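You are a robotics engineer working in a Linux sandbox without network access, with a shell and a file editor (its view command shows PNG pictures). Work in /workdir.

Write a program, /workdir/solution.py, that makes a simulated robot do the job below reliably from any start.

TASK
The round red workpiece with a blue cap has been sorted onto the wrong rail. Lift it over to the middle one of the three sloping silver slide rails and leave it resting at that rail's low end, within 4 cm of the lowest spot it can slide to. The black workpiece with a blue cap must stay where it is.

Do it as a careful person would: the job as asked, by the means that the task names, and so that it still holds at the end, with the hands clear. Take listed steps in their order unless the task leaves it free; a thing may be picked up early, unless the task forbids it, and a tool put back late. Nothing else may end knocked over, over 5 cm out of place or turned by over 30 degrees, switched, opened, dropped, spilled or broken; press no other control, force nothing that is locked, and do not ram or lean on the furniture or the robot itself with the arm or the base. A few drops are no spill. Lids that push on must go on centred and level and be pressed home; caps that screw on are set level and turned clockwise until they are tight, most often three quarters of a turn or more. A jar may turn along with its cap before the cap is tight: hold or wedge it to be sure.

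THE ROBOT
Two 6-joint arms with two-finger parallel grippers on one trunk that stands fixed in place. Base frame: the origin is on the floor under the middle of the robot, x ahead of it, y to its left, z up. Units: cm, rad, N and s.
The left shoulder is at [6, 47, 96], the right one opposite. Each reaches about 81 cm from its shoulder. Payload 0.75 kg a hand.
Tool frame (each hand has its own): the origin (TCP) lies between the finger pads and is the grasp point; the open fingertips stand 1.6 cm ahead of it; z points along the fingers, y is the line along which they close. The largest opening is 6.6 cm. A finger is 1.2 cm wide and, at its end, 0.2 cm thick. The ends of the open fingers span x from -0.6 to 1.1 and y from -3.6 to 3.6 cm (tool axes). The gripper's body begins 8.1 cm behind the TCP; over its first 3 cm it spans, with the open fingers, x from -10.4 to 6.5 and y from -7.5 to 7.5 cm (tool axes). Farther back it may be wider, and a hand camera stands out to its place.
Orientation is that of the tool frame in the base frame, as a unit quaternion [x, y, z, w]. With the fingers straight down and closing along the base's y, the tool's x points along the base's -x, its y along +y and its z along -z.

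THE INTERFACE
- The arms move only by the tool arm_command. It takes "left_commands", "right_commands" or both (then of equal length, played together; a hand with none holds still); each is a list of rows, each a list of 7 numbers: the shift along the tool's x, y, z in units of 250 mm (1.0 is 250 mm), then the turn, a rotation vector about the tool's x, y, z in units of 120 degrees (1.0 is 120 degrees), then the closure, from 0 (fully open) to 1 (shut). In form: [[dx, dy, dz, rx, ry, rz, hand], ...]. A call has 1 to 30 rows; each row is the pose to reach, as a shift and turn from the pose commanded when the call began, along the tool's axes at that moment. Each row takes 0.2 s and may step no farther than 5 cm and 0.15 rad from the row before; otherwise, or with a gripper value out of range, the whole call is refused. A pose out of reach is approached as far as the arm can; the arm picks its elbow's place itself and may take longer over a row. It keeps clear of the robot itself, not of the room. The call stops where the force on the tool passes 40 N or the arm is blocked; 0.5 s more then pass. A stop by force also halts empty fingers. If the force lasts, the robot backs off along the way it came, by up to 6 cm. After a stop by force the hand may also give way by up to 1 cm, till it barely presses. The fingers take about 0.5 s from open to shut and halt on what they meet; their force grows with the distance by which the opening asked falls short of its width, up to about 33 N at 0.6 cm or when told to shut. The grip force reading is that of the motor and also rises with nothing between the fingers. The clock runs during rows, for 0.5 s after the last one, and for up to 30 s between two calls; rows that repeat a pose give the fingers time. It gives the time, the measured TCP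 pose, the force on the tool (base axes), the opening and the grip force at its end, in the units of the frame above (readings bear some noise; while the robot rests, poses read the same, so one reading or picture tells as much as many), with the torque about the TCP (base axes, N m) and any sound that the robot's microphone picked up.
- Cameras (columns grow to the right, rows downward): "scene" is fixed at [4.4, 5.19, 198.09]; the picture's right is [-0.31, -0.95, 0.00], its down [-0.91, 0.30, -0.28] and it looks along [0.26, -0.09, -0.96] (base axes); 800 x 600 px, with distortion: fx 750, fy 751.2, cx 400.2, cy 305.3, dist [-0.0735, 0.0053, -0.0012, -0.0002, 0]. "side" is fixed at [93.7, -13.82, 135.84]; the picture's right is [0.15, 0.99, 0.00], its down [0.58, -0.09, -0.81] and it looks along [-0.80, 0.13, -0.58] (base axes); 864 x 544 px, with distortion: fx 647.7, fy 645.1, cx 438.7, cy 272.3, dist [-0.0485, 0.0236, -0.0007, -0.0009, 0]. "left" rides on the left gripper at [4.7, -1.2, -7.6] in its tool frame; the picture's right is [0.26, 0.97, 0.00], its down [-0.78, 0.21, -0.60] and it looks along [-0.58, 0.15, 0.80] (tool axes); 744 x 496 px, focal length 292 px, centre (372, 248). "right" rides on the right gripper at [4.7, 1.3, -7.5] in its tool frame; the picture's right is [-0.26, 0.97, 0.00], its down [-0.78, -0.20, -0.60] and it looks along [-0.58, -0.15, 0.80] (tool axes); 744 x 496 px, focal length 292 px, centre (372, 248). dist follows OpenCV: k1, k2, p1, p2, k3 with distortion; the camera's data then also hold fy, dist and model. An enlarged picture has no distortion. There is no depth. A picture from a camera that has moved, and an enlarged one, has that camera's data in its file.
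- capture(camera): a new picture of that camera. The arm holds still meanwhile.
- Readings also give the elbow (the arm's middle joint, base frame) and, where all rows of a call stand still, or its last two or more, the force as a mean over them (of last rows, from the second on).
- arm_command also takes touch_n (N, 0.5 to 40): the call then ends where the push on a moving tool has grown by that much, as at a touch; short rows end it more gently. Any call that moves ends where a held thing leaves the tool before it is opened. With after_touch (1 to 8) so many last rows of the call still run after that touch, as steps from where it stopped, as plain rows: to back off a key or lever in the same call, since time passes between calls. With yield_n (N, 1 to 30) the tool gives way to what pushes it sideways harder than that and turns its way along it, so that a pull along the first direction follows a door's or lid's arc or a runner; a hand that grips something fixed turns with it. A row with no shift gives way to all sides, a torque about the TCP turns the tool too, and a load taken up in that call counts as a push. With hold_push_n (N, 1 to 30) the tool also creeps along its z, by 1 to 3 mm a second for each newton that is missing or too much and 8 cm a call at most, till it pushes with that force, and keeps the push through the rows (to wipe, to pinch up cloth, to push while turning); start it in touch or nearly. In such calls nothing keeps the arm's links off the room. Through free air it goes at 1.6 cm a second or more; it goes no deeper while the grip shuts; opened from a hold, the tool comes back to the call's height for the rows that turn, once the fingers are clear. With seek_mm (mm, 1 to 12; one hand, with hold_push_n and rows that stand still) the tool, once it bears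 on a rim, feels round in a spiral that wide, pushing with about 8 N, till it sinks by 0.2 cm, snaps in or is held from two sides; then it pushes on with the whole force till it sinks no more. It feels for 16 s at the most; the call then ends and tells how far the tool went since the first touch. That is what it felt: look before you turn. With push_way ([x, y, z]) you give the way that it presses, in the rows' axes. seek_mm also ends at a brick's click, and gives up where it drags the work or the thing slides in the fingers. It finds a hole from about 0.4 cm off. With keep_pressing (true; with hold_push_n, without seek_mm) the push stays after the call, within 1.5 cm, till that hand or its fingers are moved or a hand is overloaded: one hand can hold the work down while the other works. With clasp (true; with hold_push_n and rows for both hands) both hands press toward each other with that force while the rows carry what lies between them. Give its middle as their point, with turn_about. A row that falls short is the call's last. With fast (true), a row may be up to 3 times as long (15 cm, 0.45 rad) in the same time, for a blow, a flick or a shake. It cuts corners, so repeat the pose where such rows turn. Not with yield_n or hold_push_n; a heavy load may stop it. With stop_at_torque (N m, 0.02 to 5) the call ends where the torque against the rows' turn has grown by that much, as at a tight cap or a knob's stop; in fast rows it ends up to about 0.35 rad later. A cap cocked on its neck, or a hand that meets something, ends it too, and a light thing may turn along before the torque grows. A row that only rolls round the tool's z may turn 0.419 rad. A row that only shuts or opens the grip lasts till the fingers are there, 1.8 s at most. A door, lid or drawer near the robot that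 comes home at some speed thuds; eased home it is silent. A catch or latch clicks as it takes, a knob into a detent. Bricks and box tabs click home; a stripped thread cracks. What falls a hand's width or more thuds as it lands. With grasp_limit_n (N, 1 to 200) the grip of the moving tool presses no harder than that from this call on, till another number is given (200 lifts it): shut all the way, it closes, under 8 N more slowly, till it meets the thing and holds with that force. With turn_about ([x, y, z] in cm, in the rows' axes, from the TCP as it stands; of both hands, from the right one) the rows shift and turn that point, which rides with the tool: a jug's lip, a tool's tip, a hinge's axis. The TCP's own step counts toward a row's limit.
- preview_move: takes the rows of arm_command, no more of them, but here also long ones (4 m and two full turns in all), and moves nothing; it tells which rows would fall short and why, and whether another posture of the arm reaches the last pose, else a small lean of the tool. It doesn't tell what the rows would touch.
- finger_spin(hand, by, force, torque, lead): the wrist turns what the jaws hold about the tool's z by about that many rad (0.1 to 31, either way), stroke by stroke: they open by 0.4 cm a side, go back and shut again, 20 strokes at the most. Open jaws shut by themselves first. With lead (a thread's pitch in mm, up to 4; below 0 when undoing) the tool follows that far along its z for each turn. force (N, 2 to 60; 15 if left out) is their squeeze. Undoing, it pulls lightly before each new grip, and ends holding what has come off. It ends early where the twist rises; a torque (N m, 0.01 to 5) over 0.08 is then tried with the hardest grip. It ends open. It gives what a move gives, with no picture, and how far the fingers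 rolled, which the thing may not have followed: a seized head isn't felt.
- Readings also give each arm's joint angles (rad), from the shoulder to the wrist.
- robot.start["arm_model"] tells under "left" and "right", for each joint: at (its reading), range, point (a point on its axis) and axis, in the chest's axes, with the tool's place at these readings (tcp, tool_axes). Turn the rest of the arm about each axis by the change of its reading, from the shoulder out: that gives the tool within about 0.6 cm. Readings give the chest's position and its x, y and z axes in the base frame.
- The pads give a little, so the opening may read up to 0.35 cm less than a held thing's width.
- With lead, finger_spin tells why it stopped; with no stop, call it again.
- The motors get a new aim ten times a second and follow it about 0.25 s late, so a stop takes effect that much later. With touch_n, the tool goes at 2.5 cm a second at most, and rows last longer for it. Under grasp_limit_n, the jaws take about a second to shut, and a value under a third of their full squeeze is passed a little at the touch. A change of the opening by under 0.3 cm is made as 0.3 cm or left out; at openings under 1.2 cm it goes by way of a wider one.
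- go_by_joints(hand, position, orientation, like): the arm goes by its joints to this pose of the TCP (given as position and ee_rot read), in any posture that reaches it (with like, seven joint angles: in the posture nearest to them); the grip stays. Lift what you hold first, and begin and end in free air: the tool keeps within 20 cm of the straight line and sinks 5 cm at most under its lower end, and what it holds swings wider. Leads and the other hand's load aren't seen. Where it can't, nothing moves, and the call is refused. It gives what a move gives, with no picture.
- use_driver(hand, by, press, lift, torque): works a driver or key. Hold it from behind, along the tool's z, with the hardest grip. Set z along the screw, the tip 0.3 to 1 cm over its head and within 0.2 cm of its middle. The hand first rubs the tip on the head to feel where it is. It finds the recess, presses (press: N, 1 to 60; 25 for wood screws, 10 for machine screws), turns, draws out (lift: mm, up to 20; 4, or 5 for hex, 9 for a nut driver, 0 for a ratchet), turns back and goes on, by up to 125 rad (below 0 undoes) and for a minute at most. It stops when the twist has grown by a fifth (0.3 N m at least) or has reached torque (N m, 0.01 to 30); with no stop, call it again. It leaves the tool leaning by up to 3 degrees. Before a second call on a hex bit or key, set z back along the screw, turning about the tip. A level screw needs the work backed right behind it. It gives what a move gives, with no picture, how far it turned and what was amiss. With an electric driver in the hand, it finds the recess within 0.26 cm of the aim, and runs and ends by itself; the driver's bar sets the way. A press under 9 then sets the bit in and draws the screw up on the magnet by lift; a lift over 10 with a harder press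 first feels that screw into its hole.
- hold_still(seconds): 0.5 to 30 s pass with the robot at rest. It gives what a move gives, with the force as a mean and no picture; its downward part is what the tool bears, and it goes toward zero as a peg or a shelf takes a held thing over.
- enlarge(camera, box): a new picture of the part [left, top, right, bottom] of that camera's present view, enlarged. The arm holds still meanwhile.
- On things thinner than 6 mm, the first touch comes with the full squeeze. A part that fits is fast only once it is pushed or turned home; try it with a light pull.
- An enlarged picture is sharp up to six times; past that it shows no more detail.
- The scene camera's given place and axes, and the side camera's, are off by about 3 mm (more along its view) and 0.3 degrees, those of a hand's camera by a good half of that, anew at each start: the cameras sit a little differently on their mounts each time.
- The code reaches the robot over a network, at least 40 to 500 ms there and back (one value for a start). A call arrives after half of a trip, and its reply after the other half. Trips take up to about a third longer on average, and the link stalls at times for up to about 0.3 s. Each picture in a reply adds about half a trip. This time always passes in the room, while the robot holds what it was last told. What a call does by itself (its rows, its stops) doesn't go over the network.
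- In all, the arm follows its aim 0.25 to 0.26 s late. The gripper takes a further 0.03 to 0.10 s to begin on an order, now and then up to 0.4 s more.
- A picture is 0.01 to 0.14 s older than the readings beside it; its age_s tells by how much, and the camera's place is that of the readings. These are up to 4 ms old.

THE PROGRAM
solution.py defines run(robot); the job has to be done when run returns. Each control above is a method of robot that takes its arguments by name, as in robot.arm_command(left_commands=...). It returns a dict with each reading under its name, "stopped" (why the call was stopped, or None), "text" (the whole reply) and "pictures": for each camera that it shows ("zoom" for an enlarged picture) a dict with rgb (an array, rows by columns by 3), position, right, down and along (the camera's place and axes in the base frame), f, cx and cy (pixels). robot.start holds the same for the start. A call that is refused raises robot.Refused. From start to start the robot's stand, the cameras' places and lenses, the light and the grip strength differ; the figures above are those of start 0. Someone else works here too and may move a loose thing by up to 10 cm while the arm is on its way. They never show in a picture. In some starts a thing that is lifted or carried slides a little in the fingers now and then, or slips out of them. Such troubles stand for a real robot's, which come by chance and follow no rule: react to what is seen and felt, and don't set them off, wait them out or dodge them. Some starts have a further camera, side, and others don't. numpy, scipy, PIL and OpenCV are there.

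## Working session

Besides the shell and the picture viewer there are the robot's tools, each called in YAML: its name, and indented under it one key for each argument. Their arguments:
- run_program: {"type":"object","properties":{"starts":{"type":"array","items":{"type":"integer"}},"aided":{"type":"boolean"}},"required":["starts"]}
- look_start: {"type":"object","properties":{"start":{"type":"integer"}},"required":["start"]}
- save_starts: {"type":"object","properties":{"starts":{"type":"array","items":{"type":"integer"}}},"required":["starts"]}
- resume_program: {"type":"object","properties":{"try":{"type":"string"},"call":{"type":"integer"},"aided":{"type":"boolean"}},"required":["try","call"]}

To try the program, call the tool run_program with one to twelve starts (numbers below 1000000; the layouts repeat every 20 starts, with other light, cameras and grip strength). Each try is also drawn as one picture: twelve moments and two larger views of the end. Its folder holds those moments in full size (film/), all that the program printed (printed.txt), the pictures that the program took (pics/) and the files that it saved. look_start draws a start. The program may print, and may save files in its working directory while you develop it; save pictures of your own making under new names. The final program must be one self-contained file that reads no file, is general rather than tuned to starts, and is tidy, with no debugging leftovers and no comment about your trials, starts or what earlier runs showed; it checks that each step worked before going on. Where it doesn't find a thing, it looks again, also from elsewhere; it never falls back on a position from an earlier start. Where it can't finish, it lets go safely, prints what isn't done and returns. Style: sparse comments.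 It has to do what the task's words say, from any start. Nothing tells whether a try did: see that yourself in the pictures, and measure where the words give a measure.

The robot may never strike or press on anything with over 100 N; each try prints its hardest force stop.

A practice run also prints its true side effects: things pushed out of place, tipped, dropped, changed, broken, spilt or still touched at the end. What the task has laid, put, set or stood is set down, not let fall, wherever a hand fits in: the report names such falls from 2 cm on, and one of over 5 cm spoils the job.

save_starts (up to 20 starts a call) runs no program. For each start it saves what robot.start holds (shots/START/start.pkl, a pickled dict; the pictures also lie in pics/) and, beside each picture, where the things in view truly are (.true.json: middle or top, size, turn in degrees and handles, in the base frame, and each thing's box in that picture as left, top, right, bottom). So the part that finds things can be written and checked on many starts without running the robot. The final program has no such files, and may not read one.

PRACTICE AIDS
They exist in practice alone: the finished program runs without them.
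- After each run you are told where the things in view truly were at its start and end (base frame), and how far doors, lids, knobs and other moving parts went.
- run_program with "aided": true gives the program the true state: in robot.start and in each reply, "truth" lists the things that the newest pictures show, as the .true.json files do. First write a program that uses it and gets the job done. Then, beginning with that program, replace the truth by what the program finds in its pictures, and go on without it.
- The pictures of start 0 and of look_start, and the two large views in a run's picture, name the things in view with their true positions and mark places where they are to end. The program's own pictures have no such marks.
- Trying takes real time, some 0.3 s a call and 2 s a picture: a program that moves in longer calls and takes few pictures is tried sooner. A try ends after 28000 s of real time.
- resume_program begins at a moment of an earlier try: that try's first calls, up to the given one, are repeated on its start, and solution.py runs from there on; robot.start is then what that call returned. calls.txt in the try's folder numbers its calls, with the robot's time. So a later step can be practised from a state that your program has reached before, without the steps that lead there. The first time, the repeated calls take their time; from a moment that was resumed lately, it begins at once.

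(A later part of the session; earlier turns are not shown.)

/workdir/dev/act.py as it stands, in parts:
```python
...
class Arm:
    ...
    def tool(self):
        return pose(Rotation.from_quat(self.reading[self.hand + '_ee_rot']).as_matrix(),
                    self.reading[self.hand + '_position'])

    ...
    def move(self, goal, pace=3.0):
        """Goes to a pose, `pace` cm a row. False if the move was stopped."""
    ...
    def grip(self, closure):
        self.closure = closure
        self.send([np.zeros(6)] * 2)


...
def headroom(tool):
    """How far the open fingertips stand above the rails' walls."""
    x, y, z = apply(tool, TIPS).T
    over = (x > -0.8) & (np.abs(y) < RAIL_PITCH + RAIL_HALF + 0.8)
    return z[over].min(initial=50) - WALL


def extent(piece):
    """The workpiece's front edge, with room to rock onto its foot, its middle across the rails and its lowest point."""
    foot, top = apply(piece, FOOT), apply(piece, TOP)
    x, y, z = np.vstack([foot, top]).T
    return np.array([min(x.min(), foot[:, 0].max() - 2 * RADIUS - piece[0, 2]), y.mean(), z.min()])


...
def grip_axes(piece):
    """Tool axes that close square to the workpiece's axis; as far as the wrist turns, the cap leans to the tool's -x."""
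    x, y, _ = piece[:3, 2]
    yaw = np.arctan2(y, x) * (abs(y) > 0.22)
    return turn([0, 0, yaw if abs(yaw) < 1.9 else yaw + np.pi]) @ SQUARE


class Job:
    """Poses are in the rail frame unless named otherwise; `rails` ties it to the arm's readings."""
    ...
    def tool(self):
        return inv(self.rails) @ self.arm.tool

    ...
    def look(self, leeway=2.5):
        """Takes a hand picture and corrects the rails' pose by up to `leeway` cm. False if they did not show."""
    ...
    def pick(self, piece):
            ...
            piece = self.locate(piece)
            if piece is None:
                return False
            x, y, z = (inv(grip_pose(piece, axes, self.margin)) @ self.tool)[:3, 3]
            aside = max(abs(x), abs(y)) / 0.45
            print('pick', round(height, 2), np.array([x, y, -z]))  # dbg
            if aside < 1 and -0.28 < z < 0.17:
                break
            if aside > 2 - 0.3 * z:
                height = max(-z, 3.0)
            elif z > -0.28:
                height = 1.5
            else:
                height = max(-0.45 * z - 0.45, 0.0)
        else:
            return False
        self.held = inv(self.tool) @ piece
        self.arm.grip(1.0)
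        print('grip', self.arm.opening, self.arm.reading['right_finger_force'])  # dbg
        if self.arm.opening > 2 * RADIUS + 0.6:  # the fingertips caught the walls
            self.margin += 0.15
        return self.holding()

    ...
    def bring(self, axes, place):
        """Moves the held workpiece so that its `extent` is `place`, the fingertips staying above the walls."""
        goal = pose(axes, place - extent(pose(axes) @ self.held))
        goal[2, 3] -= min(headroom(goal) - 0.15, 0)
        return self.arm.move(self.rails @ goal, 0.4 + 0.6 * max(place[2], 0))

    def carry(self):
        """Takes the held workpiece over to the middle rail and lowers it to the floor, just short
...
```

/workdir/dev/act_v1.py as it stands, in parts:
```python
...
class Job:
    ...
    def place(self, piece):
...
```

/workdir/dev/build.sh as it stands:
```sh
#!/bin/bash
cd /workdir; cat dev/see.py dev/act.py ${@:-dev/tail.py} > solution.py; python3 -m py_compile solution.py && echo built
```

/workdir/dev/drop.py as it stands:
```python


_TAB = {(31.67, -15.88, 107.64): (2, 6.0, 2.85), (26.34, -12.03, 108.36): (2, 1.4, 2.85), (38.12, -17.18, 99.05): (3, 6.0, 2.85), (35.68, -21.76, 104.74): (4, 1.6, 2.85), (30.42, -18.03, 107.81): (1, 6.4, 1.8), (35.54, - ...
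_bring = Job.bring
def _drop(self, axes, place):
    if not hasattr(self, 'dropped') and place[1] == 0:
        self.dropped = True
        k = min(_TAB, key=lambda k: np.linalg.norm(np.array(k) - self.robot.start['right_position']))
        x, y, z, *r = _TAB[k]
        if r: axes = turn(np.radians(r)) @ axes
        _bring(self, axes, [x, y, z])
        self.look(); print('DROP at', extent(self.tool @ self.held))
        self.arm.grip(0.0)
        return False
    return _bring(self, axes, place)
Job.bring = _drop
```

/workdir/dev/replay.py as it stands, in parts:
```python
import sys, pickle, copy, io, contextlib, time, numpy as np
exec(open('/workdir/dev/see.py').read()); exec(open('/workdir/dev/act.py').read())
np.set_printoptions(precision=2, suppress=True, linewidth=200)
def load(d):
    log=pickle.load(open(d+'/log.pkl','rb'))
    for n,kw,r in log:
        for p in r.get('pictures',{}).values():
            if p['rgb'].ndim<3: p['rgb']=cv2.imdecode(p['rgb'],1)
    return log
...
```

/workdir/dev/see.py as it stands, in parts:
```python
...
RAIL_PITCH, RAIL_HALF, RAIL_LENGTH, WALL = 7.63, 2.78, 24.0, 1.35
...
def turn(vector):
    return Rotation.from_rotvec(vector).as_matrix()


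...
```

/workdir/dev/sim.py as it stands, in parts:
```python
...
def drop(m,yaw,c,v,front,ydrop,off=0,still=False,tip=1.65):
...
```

```bash
cd /workdir && time python3 dev/sim.py "([0],[0.4,0.8,1.5],[10,20,35],[2,5,9,14],[False])"
```

```text
  0 c0.4 v10 f2 s0 .OOOOOXOOOXX..ll... .OOOOOOOOOXXXXXll.. .OOOOOXOOOOX....... .OOOOOXOOOXXlXXXX.. O44 X22
  0 c0.4 v10 f5 s0 .OOOOOXOOXOO....... .lOOOOOOOXXXOXOX... .OOOOOXOOXOO....... .OOOOOOOOOXXXXXXX.. O47 X21
  0 c0.4 v10 f9 s0 .OOOOOXOOOOO....... .XXOOOOOXXXXXXXX... .OOOOOXO.OOO....... .XXOOOXOXXXXXXXXX.. O36 X31
  0 c0.4 v10 f14 s0 .OOOOOXOOOXX....... .OXOOOOOXOOOOO.X... .OOOOOXOOOXX....... .XXOOOXOXOOOXXXXX.. O44 X23
  0 c0.4 v20 f2 s0 XOOOOXOXXXXX.l.l... .OOOOOOXXXXXlXl.... XOOOOXOOXXXX....... .OOOOOOXXXXX.llX... O30 X32
  0 c0.4 v20 f5 s0 OXOOOX.XX.......... .OOOOOlXXOXX.O..... XOOOOX.OOXO........ .OOOOOlOXXXXX.XX... O31 X23
  0 c0.4 v20 f9 s0 OOOOOX............. .OOOOOXXXXXX....... XOOOOXOOOOX........ .OOOOOXXXXXXX.XX... O30 X25
  0 c0.4 v20 f14 s0 OOOOOX............. .OOOOOOOOXXO....... XOOOOXOOO.......... .OOOOOOOOXXXXXXX... O38 X15
  0 c0.4 v35 f2 s0 OOOXOOXXX..X.Xll... OOOOXXXXXXXXXXll... OOOOXOXXXXl........ OOOOXXXXXXXXl.lX... O23 X39
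  0 c0.4 v35 f5 s0 OO..X.............. OXXOXO.XOXOOXl..... OOOOXX...X......... OOOOXOOXXXXXXXXX... O23 X26
  0 c0.4 v35 f9 s0 OX.......X......... OOOOXXXXXXXX....... OOOOX.............. OOOOXXXXXXXXX.XX... O17 X28
  0 c0.4 v35 f14 s0 OX................. OXXOXXX.XOXO.X..... OOOOX.............. OOOOOOOXOXXXXXXX... O22 X23
  0 c0.8 v10 f2 s0 .OOOOOOOOOOX..XX... .OOOOOOOOOXXXXXX... .OOOOOOOOOOX.XXX... .OOOOOOOOOXXXXXX... O50 X25
  0 c0.8 v10 f5 s0 .OOOOOOOO..O....... .OXOOOOOOXXXXXXO... .O.OOOOOOXOO..XX... .OOOOOOOOXXXXXXX... O44 X22
  0 c0.8 v10 f9 s0 .OOOOOOO.OOO....... .XXOOOOOOXXXXXXX... .OOOOOOOOOOX....... .XXOOOOOXXXXXXXX... O40 X26
  0 c0.8 v10 f14 s0 .OOOOOOOOOXX....... .OOOOOOOOOOOXOXX... .O.OOOOOOXXX...X... .XOOOOOOXOOXXXXX... O47 X21
  0 c0.8 v20 f2 s0 .OOOOOOOXXXX..X.... .OOOOOOXXXXXXXX.... .OOOOOOO.XXX..XX... .OOOOOOXXXXX.XX.... O34 X32
  0 c0.8 v20 f5 s0 .OOOOX........X.... .OOOOXXXXOXXXX..... .OOOOOOOOOOX....... .OOOOOOOXXXXXXX.... O34 X23
  0 c0.8 v20 f9 s0 .OOOOO....X........ .OOOOOXXXXXXXXO.... .OOOOOOO..OX....... .OOOOXXXXXXX.XX.... O30 X25
  0 c0.8 v20 f14 s0 .O.OO.............. .OOOOXOXOXOXOX..... .OOOOOOX..XO....... .OOOOXOOOOXXlXX.... O34 X15
  0 c0.8 v35 f2 s0 OOOOOOXXXXXXXX..... OOOOOXXXXXXXXXl.... OOOOOO..XXXX..X.... OOOOOXXXXXXXlXX.... O28 X40
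  0 c0.8 v35 f5 s0 OOXXO.............. OOOOOXXOXXXXOXO.... OOOOXX...O.X....... OOOOOOXXXXXXlXX.... O28 X26
  0 c0.8 v35 f9 s0 OO..O.............. OOOXXXXXXXXXXX..... OOXO.....O.X....... OOXOXXXXXXXXlXX.... O17 X31
  0 c0.8 v35 f14 s0 O...X.............. OXXXXXXXOOXO.X..... OX.O.....X.O....... OOXOOOOOOXXXlXX.... O21 X23
  0 c1.5 v10 f2 s0 .OXOOOOOOOOXXXX.... .OOOOOOOOOXXXOOO... .wXOOOOOOOOXXXXX... .OXOOOOOOOXXXXOX... O50 X26
  0 c1.5 v10 f5 s0 .OXOOOOOOO.OOO..... .XXOOOOOOXXXXXXX... .OXOOOOOOOXXXXO.... .XXXOOOOOXXXXXXX... O40 X32
  0 c1.5 v10 f9 s0 .XXOOOOOOOOXXX..... .XXOOOOOOXXXXXXX... .XXOOOOOOOOXXXXX... .XXXOOOOXXXXXXXX... O34 X42
  0 c1.5 v10 f14 s0 .OOOOOOOOOXOXO..... .OOOOOOOOXOOOOXX... ..OOOOOOOOOXXOX.... .OOXOOOOXXOOOXXX... O55 X18
  0 c1.5 v20 f2 s0 .OOOOOOO.XX.XX..... .OwOOOOOXXXOXXl.... .OOOOOOOXXXOXXX.... XOOOOOOXXXXOXXX.... O38 X30
  0 c1.5 v20 f5 s0 .OOOO..X.OXO....... .OOOOXOOXXXOXO..... .OOOOO.OOOOOXXX.... XOOOOOXOXXXXXXX.... O39 X25
  0 c1.5 v20 f9 s0 .OOOOX...X.X....... .OOOOOXXXXOXXX..... .OOOOOOOOOXXXX..... XOOOOOXXXXXXXXX.... O31 X31
  0 c1.5 v20 f14 s0 .OOOO.....OX....... .OOOOOOOOOOXOX..... .OOOOOOO.XOXXOO.... OOOOOXOOOOOXXXX.... O47 X14
  0 c1.5 v35 f2 s0 OOOOO..XXXX.X...... OOOO..XXOXXXX...... OOOOOO.XXXXXXX..... OOOOOOXXXXXXXX..... O28 X34
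  0 c1.5 v35 f5 s0 O.OO.....OX........ OXOO.OXXXXXOX...... OOOOXO..OXXXXO..... OOOOOOXXXXXXXX..... O28 X27
  0 c1.5 v35 f9 s0 O.OO.....O......... OOOO.XXXXXXXX...... O.OO....OXXXXX..... OOOOXXXXXXXXXX..... O21 X30
  0 c1.5 v35 f14 s0 O.OO.....OX........ OXXOX.XOOXXXX...... O.OO....XXXXXX..... OXOOOOOOOOOXXX..... O27 X25
real	0m26.163s
user	0m51.641s
sys	0m0.086s
```

```bash
cd /workdir && grep -E '^    mv|^pick' runs/014_start1/out.txt | cut -c1-200 | head -44; python3 - <<'E'
import glob,re,collections
c=collections.Counter()
for f in sorted(glob.glob('/workdir/runs/01[0-4]*/out.txt')):
    t=open(f).read()
    seq=re.findall(r'^(pick 7.0|pick|grip|carry)',t,re.M)
    n=[];k=0
    for s in seq:
        if s=='pick 7.0':
            if k: n.append('%d!'%k)
            k=1
        elif s=='pick': k+=1
        elif s=='grip': n.append(str(k)); k=0
    x=re.search(r'#\d+ \[\(\[([\d.]+)',t).group(1)
    print(f.split('/')[-2],x,n,t.count('carry '))
E
```

```text
    mv [  -0.      8.61 -100.78] [   0.   19. -110.] [0 1 1] [ 0.24 -1.78  2.26] [-11.2, 18.7, -11.5]
    mv [  -0.    -41.2  -239.89] [   5.   -1. -333.] [0 1 1] [-0.4  -0.26  2.01] [-9.2, -9.9, -9.6]
    mv [-157.08 -673.24  943.08] [-255. -555.  589.] [0 1 1] [ 0.42  3.66 -0.95] [9.3, -11.7, 5.3]
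    mv [219.16  74.52  72.5 ] [194. 134.  14.] [0 1 1] [ 0.13 -1.72  0.41] [-6.0, -7.9, -1.9]
    mv [106.19  77.66 360.6 ] [ 97. 190. 172.] [1 0 1] [-0.06 -2.34 -2.05] [2.4, 3.9, 5.7]
    mv [ -62.7   168.83 -321.22] [ -50.  208. -394.] [1 0 1] [ 0.21 -1.86  1.99] [-16.1, -24.1, -3.1]
pick 7.0 [0.06 0.03 7.14]
    mv [-28.77  88.73 -35.49] [-32. 107. -82.] [1 0 0] [ 0.44 -2.86 -0.03] [-9.9, -12.9, 2.5]
pick 2.76 [-0.58  0.05  3.02]
    mv [-3.27 29.12 17.41] [-1. 41. -2.] [0 0 1] [ 0.64 -3.01 -0.1 ] [-10.2, -12.7, 3.4]
pick 0.91 [0.21 0.09 0.63]
    mv [-7.93 -3.74 26.13] [ -9. -15.  32.] [0 1 1] [ 0.67  4.38 -0.8 ] [17.9, 27.2, -4.0]
pick 0.0 [-0.24  0.06  0.52]
    mv [ -0.54  14.71 -11.22] [-4. 21. -9.] [0 1 1] [ 0.05 -1.96  1.72] [-17.3, -24.0, 0.6]
pick 0.0 [ 0.07 -0.11 -0.45]
    mv [ 11.89 -40.98  19.09] [ 13. -35.  21.] [1 1 1] [-0.53  4.73 -0.17] [16.4, 21.9, -5.0]
pick 1.5 [ 0.29 -0.11  1.09]
    mv [ -8.96  28.67 -25.9 ] [ -9.  38. -28.] [1 1 1] [ 0.92 -2.75  1.16] [-17.6, -22.0, 2.1]
pick 0.04 [ 0.25 -0.31 -0.34]
    mv [  9.67 -42.07  23.78] [  9. -44.  17.] [1 1 1] [-0.43  5.15  0.15] [15.9, 21.5, -5.5]
pick 1.5 [-0.17  0.12  1.75]
    mv [ -6.73  32.12 -17.73] [ -4.  42. -12.] [1 1 1] [ 0.69 -2.89  0.78] [-15.1, -19.4, 2.7]
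pick 0.34 [ 0.52 -0.19 -0.32]
    mv [  4.54 -41.72  20.27] [  4. -45.  21.] [1 1 1] [-0.22  4.68 -0.66] [18.8, 26.3, -4.0]
pick 1.5 [-0.15 -0.02  1.74]
    mv [ -5.67  36.66 -26.44] [ -9.  40. -21.] [1 1 1] [ 0.2  -1.84  1.82] [-17.7, -24.3, 0.2]
pick 0.33 [ 0.21 -0.18 -0.19]
    mv [  8.45 -36.31  17.03] [  9. -24.   4.] [1 1 1] [-0.64  4.74 -0.49] [19.0, 25.3, -4.4]
pick 1.5 [0.04 0.04 1.25]
    mv [-8.51 19.99 -4.08] [-7. 21.  8.] [1 1 0] [ 0.47 -2.09  1.57] [-17.0, -22.6, 0.9]
pick 0.11 [ 0.49 -0.42 -0.29]
    mv [  8.21 -33.46   6.41] [  1. -25.   0.] [1 1 1] [-0.86  4.67 -0.02] [16.1, 20.2, -5.0]
pick 1.5 [-0.09 -0.14  1.09]
    mv [  31.7  -123.46   64.02] [  37. -101.   23.] [0 0 1] [0.32 4.72 0.44] [11.0, 17.9, -3.9]
    mv [  61.75 -343.97  664.81] [  73. -265.  489.] [1 0 1] [ 0.03  3.71 -1.79] [11.2, 20.4, -1.9]
    mv [ -89.68  192.8  -363.14] [ -75.  244. -463.] [1 1 1] [ 0.02 -1.94  1.89] [-15.7, -23.9, -2.9]
pick 7.0 [-0.09  0.34  7.  ]
    mv [-28.99  21.49  98.43] [-29.  44.  54.] [1 0 1] [ 0.75 -3.25 -2.42] [2.7, 6.2, 6.8]
pick 2.7 [-0.27 -0.21  2.8 ]
    mv [  -4.55   86.72 -108.47] [  -6.   85. -103.] [0 0 1] [ 0.55 -2.42  1.62] [-18.4, -24.4, 0.7]
pick 0.81 [-0.12  0.02  0.78]
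    mv [ -2.98  21.67 -17.6 ] [ -5.  32. -42.] [0 0 0] [ 0.35 -2.09  1.31] [-16.3, -21.8, 0.8]
pick 0.0 [-0.18  0.04 -0.02]
    mv [ -6.75 -38.18 -42.03] [ -9. -17. -85.] [1 1 0] [0.41 4.86 2.7 ] [-2.1, -1.7, -8.8]
010_start11 42.8 ['4'] 6
010_start17 42.8 ['4'] 6
010_start18 42.8 ['4'] 6
010_start19 42.8 ['4'] 6
010_start20 37.8 ['4', '4'] 8
010_start3 37.8 ['6'] 2
011_start0 37.8 ['4', '6', '4', '4', '4', '4', '4', '4'] 36
011_start1 47.8 ['4'] 2
011_start2 42.8 ['4'] 2
011_start4 47.8 ['11'] 2
011_start5 42.8 ['4', '14!', '14!', '14!', '4', '4', '4', '4'] 22
011_start6 37.8 ['4', '4'] 8
012_start0 37.8 ['4', '4', '4'] 16
012_start1 47.8 ['4', '4', '4'] 15
012_start2 42.8 ['4', '4'] 7
012_start4 47.8 ['6', '4', '8', '4'] 19
012_start5 42.8 ['8', '6', '4'] 15
013_start21 47.8 ['4'] 6
013_start22 42.8 ['4'] 5
013_start23 37.8 ['4'] 6
013_start24 47.8 ['4'] 2
013_start25 42.8 ['4'] 6
013_start26 37.8 ['4'] 6
013_start27 47.8 ['4', '4'] 7
013_start28 42.8 ['4'] 6
013_start29 37.8 ['4'] 6
013_start30 47.8 ['4'] 7
013_start31 42.8 ['4'] 6
013_start32 37.8 ['4'] 6
014_start0 37.8 ['4'] 0
014_start1 47.8 ['14!', '4'] 0
014_start2 42.8 ['4', '4', '4'] 0
```

```bash
cd /workdir && cp dev/act.py dev/act_v3.py && python3 - <<'E'
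p='/workdir/dev/act.py'; s=open(p).read()
s=s.replace("""            if aside > 2 - 0.3 * z:
                height = max(-z, 3.0)
            elif z > -0.28:
                height = 1.5
            else:
                height = max(-0.45 * z - 0.45, 0.0)
""","""            if aside > 2 - 0.3 * z or z > -0.28:
                height = max(-z, 3.0)
            else:
                height = max(-0.45 * z - 0.45, 0.0)
""")
s=s.replace("""        goal[2, 3] -= min(headroom(goal) - 0.15, 0)
        return self.arm.move(self.rails @ goal, 0.4 + 0.6 * max(place[2], 0))
""","""        goal[2, 3] -= min(headroom(goal) - 0.15, 0)
        crossing = abs(goal[1, 3] - self.tool[1, 3]) > RAIL_HALF
        return self.arm.move(self.rails @ goal, 4.3 if crossing else 0.4 + 0.6 * max(place[2], 0))
""")
open(p,'w').write(s)
E
cat > dev/mkplace.py <<'E'
import pickle,sys
plan=eval(sys.argv[1]); tab={}
for s,v in plan.items():
    d=pickle.load(open('/workdir/shots/%d/start.pkl'%s,'rb')); tab[tuple(float(x) for x in d['right_position'])]=v
open('/workdir/dev/drop.py','w').write('''

_TAB = %r
_bring = Job.bring
def _drop(self, axes, place):
    if not hasattr(self, 'dropped') and place[1] == 0:
        self.dropped = True
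        k = min(_TAB, key=lambda k: np.linalg.norm(np.array(k) - self.robot.start['right_position']))
        x, y, z, *r = _TAB[k]
        axes = turn(np.radians(r)) @ axes
        for h in (z + 3.5, z + 1.5, z + 0.6, z):
            _bring(self, axes, [x, y, h]); self.look()
        print('DROP at', extent(self.tool @ self.held))
        self.arm.grip(0.0)
        return False
    return _bring(self, axes, place)
Job.bring = _drop
''' % tab)
E
python3 dev/mkplace.py "{0:(-6.0,8,0.0,0,15,0),2:(-3.5,14.5,-1.2,0,12,0),5:(-6.0,2,0.0,0,12,0)}" && dev/build.sh dev/drop.py dev/tail.py
```

```text
built
```

run_program:
  starts: [0,2,5]
  aided: true

```text
start 0: the program ran to its end; ended at 62 s after 57 calls; force stops 0; side effects: none; picture: runs/015_start0/film.png
truly, at the start (base frame, cm): capped workpiece middle [37.8, -0.6, 81.3], turned -90.0 degrees; second slide rail top [47.3, -8.2, 83.6], turned -90.0 degrees; sorter air pressure knob middle [34.9, -25.3, 95.1], turned to 1440.0 degrees (shut 0.0, open 2400.0); cap middle [37.2, -0.6, 82.8], turned -90.0 degrees; workpiece middle [57.7, 11.0, 94.7], turned 25.0 degrees; workpiece middle [57.7, 11.0, 92.2], turned 2.0 degrees; workpiece middle [57.7, 11.0, 89.7], turned -21.0 degrees; sorter air valve middle [39.3, -25.3, 83.6], turned to 90.0 degrees (shut 0.0, open 90.0); workpiece middle [57.7, 11.0, 87.2], turned -44.0 degrees; cap feeder air pressure knob middle [35.0, -40.5, 93.6], turned to 1440.0 degrees (shut 0.0, open 2400.0); cap middle [40.0, 29.0, 81.3], turned -90.0 degrees; workpiece middle [57.7, 11.0, 82.2], turned -90.0 degrees; capped workpiece middle [40.0, 29.0, 79.7], turned -90.0 degrees; first belt pusher middle [65.9, -0.6, 90.4], slid to 0.0 (shut 0.0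, open 6.2); second belt pusher middle [65.9, -8.2, 90.4], slid to 0.0 (shut 0.0, open 6.2); cap feeder air valve middle [39.4, -40.5, 82.1], turned to 90.0 degrees (shut 0.0, open 90.0)
truly, at the end (base frame, cm): capped workpiece middle [37.8, -8.2, 81.3], turned -87.0 degrees; second slide rail top [47.3, -8.2, 83.6], turned -90.0 degrees; cap middle [37.2, -8.2, 82.8], turned -87.0 degrees; sorter air pressure knob middle [34.9, -25.3, 95.1], turned to 1440.0 degrees (shut 0.0, open 2400.0); sorter air valve middle [39.3, -25.3, 83.6], turned to 90.0 degrees (shut 0.0, open 90.0); cap middle [40.0, 29.0, 81.3], turned -90.0 degrees; capped workpiece middle [40.0, 29.0, 79.7], turned -90.0 degrees; workpiece middle [57.7, 11.0, 94.7], turned 25.0 degrees; workpiece middle [57.7, 11.0, 92.2], turned 2.0 degrees; workpiece middle [57.7, 11.0, 89.7], turned -21.0 degrees; workpiece middle [57.7, 11.0, 87.2], turned -44.0 degrees; cap feeder air pressure knob middle [35.0, -40.5, 93.6], turned to 1440.0 degrees (shut 0.0, open 2400.0); workpiece middle [57.7, 11.0, 82.2], turned -90.0 degrees; first belt pusher middle [65.9, -0.6, 90.4], slid to 0.0 (shut 0.0, open 6.2); second belt pusher middle [65.9, -8.2, 90.4], slid to 0.0 (shut 0.0, open 6.2); cap feeder air valve middle [39.4, -40.5, 82.1], turned to 90.0 degrees (shut 0.0, open 90.0)
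truly, parts that move: sorter air pressure knob turns from 0 (shut) to 2400 (open) degrees: 1440 at the start, 1440 to 1440 on the way, 1440 at the end; sorter air valve turns from 0 (shut) to 90 (open) degrees: 90 at the start, 90 to 90 on the way, 90 at the end; cap feeder air pressure knob turns from 0 (shut) to 2400 (open) degrees: 1440 at the start, 1440 to 1440 on the way, 1440 at the end; first belt pusher slides from 0 (shut) to 62 (open) mm: 0 at the start, 0 to 0 on the way, 0 at the end; second belt pusher slides from 0 (shut) to 62 (open) mm: 0 at the start, 0 to 0 on the way, 0 at the end; cap feeder air valve turns from 0 (shut) to 90 (open) degrees: 90 at the start, 90 to 90 on the way, 90 at the end; third belt pusher slides from 0 (shut) to 62 (open) mm: 0 at the start, 0 to 0 on the way, 0 at the end; workpiece magazine pusher slides from 0 (shut) to 80 (open) mm: 0 at the start, 0 to 0 on the way, 0 at the end
The red workpiece rests at the low end of the middle rail. {'LOST': 1, 'grip ': 2, 'pick ': 8, 'carry ': 7}

start 2: the program ran to its end; ended at 55 s after 56 calls; force stops 0; side effects: none; picture: runs/015_start2/film.png
truly, at the start (base frame, cm): capped workpiece middle [42.8, -0.6, 81.3], turned -90.0 degrees; second slide rail top [52.3, -8.2, 83.6], turned -90.0 degrees; sorter air pressure knob middle [39.9, -25.3, 95.1], turned to 1440.0 degrees (shut 0.0, open 2400.0); cap middle [42.2, -0.6, 82.8], turned -90.0 degrees; cap middle [45.0, 29.0, 81.3], turned -90.0 degrees; workpiece magazine pusher middle [55.5, 11.0, 82.2], slid to 0.0 (shut 0.0, open 8.0); capped workpiece middle [45.0, 29.0, 79.7], turned -90.0 degrees; cap feeder air pressure knob middle [40.0, -40.5, 93.6], turned to 1440.0 degrees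 (shut 0.0, open 2400.0); sorter air valve middle [44.3, -25.3, 83.6], turned to 90.0 degrees (shut 0.0, open 90.0); workpiece middle [62.7, 11.0, 94.7], turned 25.0 degrees; workpiece middle [62.7, 11.0, 92.2], turned 2.0 degrees; workpiece middle [62.7, 11.0, 89.7], turned -21.0 degrees; workpiece middle [62.7, 11.0, 87.2], turned -44.0 degrees; cap feeder air valve middle [44.4, -40.5, 82.1], turned to 90.0 degrees (shut 0.0, open 90.0); first belt pusher middle [70.9, -0.6, 90.4], slid to 0.0 (shut 0.0, open 6.2); second belt pusher middle [70.9, -8.2, 90.4], slid to 0.0 (shut 0.0, open 6.2)
truly, at the end (base frame, cm): capped workpiece middle [42.8, -8.2, 81.3], turned -89.0 degrees; second slide rail top [52.3, -8.2, 83.6], turned -90.0 degrees; cap middle [42.2, -8.2, 82.8], turned -89.0 degrees; sorter air pressure knob middle [39.9, -25.3, 95.1], turned to 1440.0 degrees (shut 0.0, open 2400.0); sorter air valve middle [44.3, -25.3, 83.6], turned to 90.0 degrees (shut 0.0, open 90.0); workpiece magazine pusher middle [55.5, 11.0, 82.2], slid to 0.0 (shut 0.0, open 8.0); cap middle [45.0, 29.0, 81.3], turned -90.0 degrees; workpiece middle [62.7, 11.0, 94.7], turned 25.0 degrees; workpiece middle [62.7, 11.0, 92.2], turned 2.0 degrees; workpiece middle [62.7, 11.0, 89.7], turned -21.0 degrees; capped workpiece middle [45.0, 29.0, 79.7], turned -90.0 degrees; workpiece middle [62.7, 11.0, 87.2], turned -44.0 degrees; cap feeder air pressure knob middle [40.0, -40.5, 93.6], turned to 1440.0 degrees (shut 0.0, open 2400.0); first belt pusher middle [70.9, -0.6, 90.4], slid to 0.0 (shut 0.0, open 6.2); second belt pusher middle [70.9, -8.2, 90.4], slid to 0.0 (shut 0.0, open 6.2); cap feeder air valve middle [44.4, -40.5, 82.1], turned to 90.0 degrees (shut 0.0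, open 90.0)
truly, parts that move: sorter air pressure knob turns from 0 (shut) to 2400 (open) degrees: 1440 at the start, 1440 to 1440 on the way, 1440 at the end; workpiece magazine pusher slides from 0 (shut) to 80 (open) mm: 0 at the start, 0 to 0 on the way, 0 at the end; cap feeder air pressure knob turns from 0 (shut) to 2400 (open) degrees: 1440 at the start, 1440 to 1440 on the way, 1440 at the end; sorter air valve turns from 0 (shut) to 90 (open) degrees: 90 at the start, 90 to 90 on the way, 90 at the end; cap feeder air valve turns from 0 (shut) to 90 (open) degrees: 90 at the start, 90 to 90 on the way, 90 at the end; first belt pusher slides from 0 (shut) to 62 (open) mm: 0 at the start, 0 to 0 on the way, 0 at the end; second belt pusher slides from 0 (shut) to 62 (open) mm: 0 at the start, 0 to 0 on the way, 0 at the end; third belt pusher slides from 0 (shut) to 62 (open) mm: 0 at the start, 0 to 0 on the way, 0 at the end
The red workpiece rests at the low end of the middle rail. {'LOST': 1, 'grip ': 2, 'pick ': 8, 'carry ': 7}

start 5: the program ran to its end; ended at 67 s after 61 calls; force stops 0; side effects: none; picture: runs/015_start5/film.png
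truly, at the start (base frame, cm): capped workpiece middle [42.8, -0.6, 81.3], turned -90.0 degrees; second slide rail top [52.4, -8.2, 83.6], turned -90.0 degrees; cap middle [42.2, -0.6, 82.8], turned -90.0 degrees; sorter air pressure knob middle [39.9, -25.3, 95.1], turned to 1440.0 degrees (shut 0.0, open 2400.0); workpiece middle [62.7, 11.0, 94.7], turned 25.0 degrees; workpiece middle [62.7, 11.0, 92.2], turned 2.0 degrees; workpiece middle [62.7, 11.0, 89.7], turned -21.0 degrees; workpiece middle [62.7, 11.0, 87.2], turned -44.0 degrees; cap middle [45.0, 29.0, 81.3], turned -90.0 degrees; sorter air valve middle [44.3, -25.3, 83.6], turned to 90.0 degrees (shut 0.0, open 90.0); capped workpiece middle [45.0, 29.0, 79.7], turned -90.0 degrees; cap feeder air pressure knob middle [40.0, -40.5, 93.6], turned to 1440.0 degrees (shut 0.0, open 2400.0); first belt pusher middle [70.9, -0.6, 90.4], slid to 0.0 (shut 0.0, open 6.2); second belt pusher middle [70.9, -8.2, 90.4], slid to 0.0 (shut 0.0, open 6.2); cap feeder air valve middle [44.4, -40.5, 82.1], turned to 90.0 degrees (shut 0.0, open 90.0); third belt pusher middle [70.9, -15.9, 90.4], slid to 0.0 (shut 0.0, open 6.2)
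truly, at the end (base frame, cm): capped workpiece middle [42.8, -8.3, 81.3], turned -92.0 degrees; second slide rail top [52.4, -8.2, 83.6], turned -90.0 degrees; cap middle [42.2, -8.3, 82.8], turned -92.0 degrees; sorter air pressure knob middle [39.9, -25.3, 95.1], turned to 1440.0 degrees (shut 0.0, open 2400.0); sorter air valve middle [44.3, -25.3, 83.6], turned to 90.0 degrees (shut 0.0, open 90.0); cap middle [45.0, 29.0, 81.3], turned -90.0 degrees; workpiece middle [62.7, 11.0, 94.7], turned 25.0 degrees; workpiece middle [62.7, 11.0, 92.2], turned 2.0 degrees; capped workpiece middle [45.0, 29.0, 79.7], turned -90.0 degrees; workpiece middle [62.7, 11.0, 89.7], turned -21.0 degrees; workpiece middle [62.7, 11.0, 87.2], turned -44.0 degrees; cap feeder air pressure knob middle [40.0, -40.5, 93.6], turned to 1440.0 degrees (shut 0.0, open 2400.0); first belt pusher middle [70.9, -0.6, 90.4], slid to 0.0 (shut 0.0, open 6.2); second belt pusher middle [70.9, -8.2, 90.4], slid to 0.0 (shut 0.0, open 6.2); cap feeder air valve middle [44.4, -40.5, 82.1], turned to 90.0 degrees (shut 0.0, open 90.0); third belt pusher middle [70.9, -15.9, 90.4], slid to 0.0 (shut 0.0, open 6.2)
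truly, parts that move: sorter air pressure knob turns from 0 (shut) to 2400 (open) degrees: 1440 at the start, 1440 to 1440 on the way, 1440 at the end; sorter air valve turns from 0 (shut) to 90 (open) degrees: 90 at the start, 90 to 90 on the way, 90 at the end; cap feeder air pressure knob turns from 0 (shut) to 2400 (open) degrees: 1440 at the start, 1440 to 1440 on the way, 1440 at the end; first belt pusher slides from 0 (shut) to 62 (open) mm: 0 at the start, 0 to 0 on the way, 0 at the end; second belt pusher slides from 0 (shut) to 62 (open) mm: 0 at the start, 0 to 0 on the way, 0 at the end; cap feeder air valve turns from 0 (shut) to 90 (open) degrees: 90 at the start, 90 to 90 on the way, 90 at the end; third belt pusher slides from 0 (shut) to 62 (open) mm: 0 at the start, 0 to 0 on the way, 0 at the end; workpiece magazine pusher slides from 0 (shut) to 80 (open) mm: 0 at the start, 0 to 0 on the way, 0 at the end
The red workpiece rests at the low end of the middle rail. {'LOST': 1, 'NARROW': 1, 'grip ': 2, 'pick ': 8, 'carry ': 8}
```

```bash
cd /workdir && for s in 0 2 5; do echo == $s; sed -n '/^DROP/,$p' runs/015_start$s/out.txt | grep -E 'DROP|piece|^carry|^grip|NARROW|REJ' | cut -c1-120 | awk 'NR<=3 || /carry|grip/'; sed -n '/^DROP/,$p' runs/015_start$s/out.txt | grep -m1 '#'; done
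```

```text
== 0
DROP at [-5.67  8.21  0.08]
  piece [-3.58  8.16  0.54] [ 0.37 -0.    0.93] 0.96
  piece [-3.54  8.23  0.48] [ 0.36 -0.    0.93] 0.96
grip 3.9 32.9
carry low -0.36 y 8.20 front -6.06 room 48.65 False
carry low 3.37 y 8.49 front -6.02 room 48.65 False
carry low 3.36 y 0.01 front 2.30 room 3.25 True
carry low 1.58 y -0.06 front 1.66 room 1.48 True
carry low 0.24 y -0.20 front 1.20 room 0.14 True
  #33 [([32.7, 0.0, 79.7], 0), ([40.0, 29.0, 79.7], 0)]
== 2
DROP at [-2.85 13.68  1.05]
  piece [-1.46 13.54 -0.37] [ 0.35 -0.    0.94] 1.0
  piece [-1.54 13.62 -0.15] [ 0.36 -0.    0.93] 0.97
grip 3.88 32.6
carry low -1.14 y 13.58 front -3.85 room 0.23 False
carry low 3.41 y 13.66 front -3.46 room 4.80 False
carry low 3.78 y 0.10 front 1.73 room 4.34 True
carry low 0.95 y -0.25 front 1.34 room 1.54 True
carry low 0.15 y -0.13 front 1.20 room 0.74 True
  #32 [([39.9, 5.3, 79.7], 0), ([45.0, 29.0, 79.7], 0)]
== 5
DROP at [-5.69  2.08  0.45]
  piece [-3.9   2.08  0.65] [0.34 0.01 0.94] 0.97
  piece [-3.84  1.99  0.43] [ 0.34 -0.    0.94] 0.96
grip 3.88 30.6
carry low -0.12 y 2.08 front -6.36 room 48.65 False
carry low 3.33 y 2.24 front -5.90 room 48.65 False
carry low 3.87 y 0.24 front 2.46 room 3.88 True
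carry low 1.62 y -0.11 front 1.61 room 1.70 True
carry low 0.28 y 0.09 front 1.22 room 0.38 True
carry low -0.03 y -0.08 front 1.07 room 0.07 True
  #33 [([37.2, -6.2, 79.7], 0), ([45.0, 29.0, 79.7], 0)]
```

```bash
cd /workdir && cat > dev/final.sh <<'E'
#!/bin/bash
cd /workdir; cat dev/see.py dev/act.py | grep -v '# dbg$' > solution.py; python3 -m py_compile solution.py && echo built final
awk 'length>120{print FILENAME": "FNR": "length}' solution.py; grep -n 'print(\|open(\|truth\|dbg' solution.py; wc -l solution.py
python3 -m pyflakes solution.py 2>/dev/null
E
chmod +x dev/final.sh; dev/final.sh; python3 - <<'E'
import ast,re
s=open('/workdir/solution.py').read(); t=ast.parse(s)
names=set()
for n in ast.walk(t):
    if isinstance(n,(ast.FunctionDef,ast.ClassDef)): names.add(n.name)
    if isinstance(n,ast.Name) and isinstance(n.ctx,ast.Store): names.add(n.id)
    if isinstance(n,ast.Attribute) and isinstance(n.ctx,ast.Store): names.add(n.attr)
print([n for n in names if len(re.findall(r'\b%s\b'%n,s))<2])
E
```

```text
built final
solution.py: 455: 121
693:        print('The red workpiece rests at the low end of the middle rail.')
695:        print(f'Not done: {reason}.')
699:        print(f'The hand is not clear: {reason}.')
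699 solution.py
['run']
```

```bash
cd /workdir && sed -n 455p solution.py && python3 - <<'E'
p='/workdir/dev/act.py'; s=open(p).read()
s=s.replace('"""Tool axes that close square to the workpiece\'s axis; as far as the wrist turns, the cap leans to the tool\'s -x."""','"""Tool axes that close square to the workpiece\'s axis, with the cap leaning to -x if the wrist turns that far."""')
open(p,'w').write(s)
E
dev/final.sh; md5sum solution.py
```

```text
    """Tool axes that close square to the workpiece's axis; as far as the wrist turns, the cap leans to the tool's -x."""
built final
693:        print('The red workpiece rests at the low end of the middle rail.')
695:        print(f'Not done: {reason}.')
699:        print(f'The hand is not clear: {reason}.')
699 solution.py
cfdd90b2d0cab547ee19e41bb7ff6959  solution.py
```

run_program:
  starts: [100,101,102,103,104,105,106,107,108,109,110,111]

```text
start 100: the program ran to its end; ended at 63 s after 62 calls; force stops 0; side effects: none; picture: runs/016_start100/film.png
truly, at the start (base frame, cm): capped workpiece middle [37.8, -0.6, 81.3], turned -90.0 degrees; second slide rail top [47.3, -8.2, 83.6], turned -90.0 degrees; sorter air pressure knob middle [34.9, -25.3, 95.1], turned to 1440.0 degrees (shut 0.0, open 2400.0); sorter air valve middle [39.3, -25.3, 83.6], turned to 90.0 degrees (shut 0.0, open 90.0); cap feeder air pressure knob middle [35.0, -40.5, 93.6], turned to 1440.0 degrees (shut 0.0, open 2400.0); cap middle [37.2, -0.6, 82.8], turned -90.0 degrees; workpiece middle [57.7, 11.0, 94.7], turned 25.0 degrees; workpiece middle [57.7, 11.0, 92.2], turned 2.0 degrees; workpiece magazine pusher middle [50.5, 11.0, 82.2], slid to 0.0 (shut 0.0, open 8.0); workpiece middle [57.7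, 11.0, 89.7], turned -21.0 degrees; workpiece middle [57.7, 11.0, 87.2], turned -44.0 degrees; cap feeder air valve middle [39.4, -40.5, 82.1], turned to 90.0 degrees (shut 0.0, open 90.0); cap middle [40.0, 29.0, 81.3], turned -90.0 degrees; capped workpiece middle [40.0, 29.0, 79.7], turned -90.0 degrees; third belt pusher middle [65.9, -15.9, 90.4], slid to 0.0 (shut 0.0, open 6.2); cap magazine pusher middle [52.8, -41.3, 81.6], slid to 0.0 (shut 0.0, open 8.0)
truly, at the end (base frame, cm): capped workpiece middle [37.7, -8.2, 81.3], turned -95.0 degrees; second slide rail top [47.3, -8.2, 83.6], turned -90.0 degrees; cap middle [37.2, -8.2, 82.8], turned -95.0 degrees; sorter air pressure knob middle [34.9, -25.3, 95.1], turned to 1440.0 degrees (shut 0.0, open 2400.0); sorter air valve middle [39.3, -25.3, 83.6], turned to 90.0 degrees (shut 0.0, open 90.0); cap middle [40.0, 29.0, 81.3], turned -90.0 degrees; workpiece magazine pusher middle [50.5, 11.0, 82.2], slid to 0.0 (shut 0.0, open 8.0); capped workpiece middle [40.0, 29.0, 79.7], turned -90.0 degrees; workpiece middle [57.7, 11.0, 94.7], turned 25.0 degrees; workpiece middle [57.7, 11.0, 92.2], turned 2.0 degrees; cap feeder air pressure knob middle [35.0, -40.5, 93.6], turned to 1440.0 degrees (shut 0.0, open 2400.0); workpiece middle [57.7, 11.0, 89.7], turned -21.0 degrees; workpiece middle [57.7, 11.0, 87.2], turned -44.0 degrees; cap feeder air valve middle [39.4, -40.5, 82.1], turned to 90.0 degrees (shut 0.0, open 90.0); second belt pusher middle [65.9, -8.2, 90.4], slid to 0.0 (shut 0.0, open 6.2); first belt pusher middle [65.9, -0.6, 90.4], slid to 0.0 (shut 0.0, open 6.2)
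truly, parts that move: sorter air pressure knob turns from 0 (shut) to 2400 (open) degrees: 1440 at the start, 1440 to 1440 on the way, 1440 at the end; sorter air valve turns from 0 (shut) to 90 (open) degrees: 90 at the start, 90 to 90 on the way, 90 at the end; cap feeder air pressure knob turns from 0 (shut) to 2400 (open) degrees: 1440 at the start, 1440 to 1440 on the way, 1440 at the end; workpiece magazine pusher slides from 0 (shut) to 80 (open) mm: 0 at the start, 0 to 0 on the way, 0 at the end; cap feeder air valve turns from 0 (shut) to 90 (open) degrees: 90 at the start, 90 to 90 on the way, 90 at the end; third belt pusher slides from 0 (shut) to 62 (open) mm: 0 at the start, 0 to 0 on the way, 0 at the end; cap magazine pusher slides from 0 (shut) to 80 (open) mm: 0 at the start, 0 to 0 on the way, 0 at the end; second belt pusher slides from 0 (shut) to 62 (open) mm: 0 at the start, 0 to 0 on the way, 0 at the end
The red workpiece rests at the low end of the middle rail.

start 101: the program ran to its end; ended at 43 s after 33 calls; force stops 0; side effects: none; picture: runs/016_start101/film.png
truly, at the start (base frame, cm): capped workpiece middle [47.8, -0.6, 81.3], turned -90.0 degrees; second slide rail top [57.3, -8.2, 83.6], turned -90.0 degrees; sorter air pressure knob middle [44.9, -25.3, 95.1], turned to 1440.0 degrees (shut 0.0, open 2400.0); cap middle [47.2, -0.6, 82.8], turned -90.0 degrees; cap middle [50.0, 29.0, 81.3], turned -90.0 degrees; capped workpiece middle [50.0, 29.0, 79.7], turned -90.0 degrees; workpiece middle [67.7, 11.0, 94.7], turned 25.0 degrees; workpiece middle [67.7, 11.0, 92.2], turned 2.0 degrees; sorter air valve middle [49.3, -25.3, 83.6], turned to 90.0 degrees (shut 0.0, open 90.0); workpiece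 middle [67.7, 11.0, 89.7], turned -21.0 degrees; cap feeder air pressure knob middle [45.0, -40.5, 93.6], turned to 1440.0 degrees (shut 0.0, open 2400.0); workpiece middle [67.7, 11.0, 87.2], turned -44.0 degrees; workpiece middle [67.7, 11.0, 82.2], turned -90.0 degrees
truly, at the end (base frame, cm): capped workpiece middle [47.8, -8.1, 81.3], turned -91.0 degrees; second slide rail top [57.3, -8.2, 83.6], turned -90.0 degrees; cap middle [47.2, -8.1, 82.8], turned -91.0 degrees; sorter air pressure knob middle [44.9, -25.3, 95.1], turned to 1440.0 degrees (shut 0.0, open 2400.0); sorter air valve middle [49.3, -25.3, 83.6], turned to 90.0 degrees (shut 0.0, open 90.0); workpiece middle [67.7, 11.0, 94.7], turned 25.0 degrees; workpiece middle [67.7, 11.0, 92.2], turned 2.0 degrees; workpiece middle [67.7, 11.0, 89.7], turned -21.0 degrees; workpiece middle [67.7, 11.0, 87.2], turned -44.0 degrees; cap middle [50.0, 29.0, 81.3], turned -90.0 degrees; cap feeder air pressure knob middle [45.0, -40.5, 93.6], turned to 1440.0 degrees (shut 0.0, open 2400.0); capped workpiece middle [50.0, 29.0, 79.7], turned -90.0 degrees; workpiece middle [67.7, 11.0, 82.2], turned -90.0 degrees; first belt pusher middle [75.9, -0.6, 90.4], slid to 0.0 (shut 0.0, open 6.2); second belt pusher middle [75.9, -8.2, 90.4], slid to 0.0 (shut 0.0, open 6.2); cap feeder air valve middle [49.4, -40.5, 82.1], turned to 90.0 degrees (shut 0.0, open 90.0)
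truly, parts that move: sorter air pressure knob turns from 0 (shut) to 2400 (open) degrees: 1440 at the start, 1440 to 1440 on the way, 1440 at the end; sorter air valve turns from 0 (shut) to 90 (open) degrees: 90 at the start, 90 to 90 on the way, 90 at the end; cap feeder air pressure knob turns from 0 (shut) to 2400 (open) degrees: 1440 at the start, 1440 to 1440 on the way, 1440 at the end; second belt pusher slides from 0 (shut) to 62 (open) mm: 0 at the start, 0 to 0 on the way, 0 at the end; first belt pusher slides from 0 (shut) to 62 (open) mm: 0 at the start, 0 to 0 on the way, 0 at the end; third belt pusher slides from 0 (shut) to 62 (open) mm: 0 at the start, 0 to 0 on the way, 0 at the end; cap feeder air valve turns from 0 (shut) to 90 (open) degrees: 90 at the start, 90 to 90 on the way, 90 at the end; workpiece magazine pusher slides from 0 (shut) to 80 (open) mm: 0 at the start, 0 to 0 on the way, 0 at the end
The red workpiece rests at the low end of the middle rail.

start 102: the program ran to its end; ended at 40 s after 34 calls; force stops 0; side effects: none; picture: runs/016_start102/film.png
truly, at the start (base frame, cm): capped workpiece middle [42.8, -0.6, 81.3], turned -90.0 degrees; second slide rail top [52.3, -8.2, 83.6], turned -90.0 degrees; sorter air pressure knob middle [39.9, -25.3, 95.1], turned to 1440.0 degrees (shut 0.0, open 2400.0); cap feeder air pressure knob middle [40.0, -40.5, 93.6], turned to 1440.0 degrees (shut 0.0, open 2400.0); cap middle [42.2, -0.6, 82.8], turned -90.0 degrees; sorter air valve middle [44.3, -25.3, 83.6], turned to 90.0 degrees (shut 0.0, open 90.0); cap middle [45.0, 29.0, 81.3], turned -90.0 degrees; workpiece middle [62.7, 11.0, 94.7], turned 25.0 degrees; workpiece middle [62.7,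 11.0, 92.2], turned 2.0 degrees; capped workpiece middle [45.0, 29.0, 79.7], turned -90.0 degrees; cap feeder air valve middle [44.4, -40.5, 82.1], turned to 90.0 degrees (shut 0.0, open 90.0); workpiece middle [62.7, 11.0, 89.7], turned -21.0 degrees; workpiece middle [62.7, 11.0, 87.2], turned -44.0 degrees; cap magazine pusher middle [57.8, -41.3, 81.6], slid to 0.0 (shut 0.0, open 8.0); cap middle [57.8, -48.5, 88.1], turned -5.0 degrees; cap middle [57.8, -48.5, 86.8], turned -22.0 degrees
truly, at the end (base frame, cm): capped workpiece middle [42.8, -8.3, 81.3], turned -89.0 degrees; second slide rail top [52.3, -8.2, 83.6], turned -90.0 degrees; cap middle [42.2, -8.3, 82.8], turned -89.0 degrees; sorter air pressure knob middle [39.9, -25.3, 95.1], turned to 1440.0 degrees (shut 0.0, open 2400.0); sorter air valve middle [44.3, -25.3, 83.6], turned to 90.0 degrees (shut 0.0, open 90.0); cap middle [45.0, 29.0, 81.3], turned -90.0 degrees; workpiece middle [62.7, 11.0, 94.7], turned 25.0 degrees; workpiece middle [62.7, 11.0, 92.2], turned 2.0 degrees; workpiece middle [62.7, 11.0, 89.7], turned -21.0 degrees; capped workpiece middle [45.0, 29.0, 79.7], turned -90.0 degrees; workpiece middle [62.7, 11.0, 87.2], turned -44.0 degrees; cap feeder air pressure knob middle [40.0, -40.5, 93.6], turned to 1440.0 degrees (shut 0.0, open 2400.0); first belt pusher middle [70.9, -0.6, 90.4], slid to 0.0 (shut 0.0, open 6.2); second belt pusher middle [70.9, -8.2, 90.4], slid to 0.0 (shut 0.0, open 6.2); cap feeder air valve middle [44.4, -40.5, 82.1], turned to 90.0 degrees (shut 0.0, open 90.0); third belt pusher middle [70.9, -15.9, 90.4], slid to 0.0 (shut 0.0, open 6.2)
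truly, parts that move: sorter air pressure knob turns from 0 (shut) to 2400 (open) degrees: 1440 at the start, 1440 to 1440 on the way, 1440 at the end; cap feeder air pressure knob turns from 0 (shut) to 2400 (open) degrees: 1440 at the start, 1440 to 1440 on the way, 1440 at the end; sorter air valve turns from 0 (shut) to 90 (open) degrees: 90 at the start, 90 to 90 on the way, 90 at the end; cap feeder air valve turns from 0 (shut) to 90 (open) degrees: 90 at the start, 90 to 90 on the way, 90 at the end; cap magazine pusher slides from 0 (shut) to 80 (open) mm: 0 at the start, 0 to 0 on the way, 0 at the end; third belt pusher slides from 0 (shut) to 62 (open) mm: 0 at the start, 0 to 0 on the way, 0 at the end; second belt pusher slides from 0 (shut) to 62 (open) mm: 0 at the start, 0 to 0 on the way, 0 at the end; first belt pusher slides from 0 (shut) to 62 (open) mm: 0 at the start, 0 to 0 on the way, 0 at the end
The red workpiece rests at the low end of the middle rail.

start 103: the program ran to its end; ended at 47 s after 40 calls; force stops 0; side effects: none; picture: runs/016_start103/film.png
truly, at the start (base frame, cm): capped workpiece middle [37.8, -0.6, 81.3], turned -90.0 degrees; second slide rail top [47.3, -8.2, 83.6], turned -90.0 degrees; sorter air pressure knob middle [34.9, -25.3, 95.1], turned to 1440.0 degrees (shut 0.0, open 2400.0); sorter air valve middle [39.3, -25.3, 83.6], turned to 90.0 degrees (shut 0.0, open 90.0); cap middle [37.2, -0.6, 82.8], turned -90.0 degrees; workpiece middle [57.7, 11.0, 94.7], turned 25.0 degrees; workpiece middle [57.7, 11.0, 92.2], turned 2.0 degrees; cap feeder air pressure knob middle [35.0, -40.5, 93.6], turned to 1440.0 degrees (shut 0.0, open 2400.0); workpiece middle [57.7, 11.0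, 89.7], turned -21.0 degrees; workpiece middle [57.7, 11.0, 87.2], turned -44.0 degrees; cap middle [40.0, 29.0, 81.3], turned -90.0 degrees; workpiece middle [57.7, 11.0, 82.2], turned -90.0 degrees; capped workpiece middle [40.0, 29.0, 79.7], turned -90.0 degrees; cap feeder air valve middle [39.4, -40.5, 82.1], turned to 90.0 degrees (shut 0.0, open 90.0); first belt pusher middle [65.9, -0.6, 90.4], slid to 0.0 (shut 0.0, open 6.2); third belt pusher middle [65.9, -15.9, 90.4], slid to 0.0 (shut 0.0, open 6.2)
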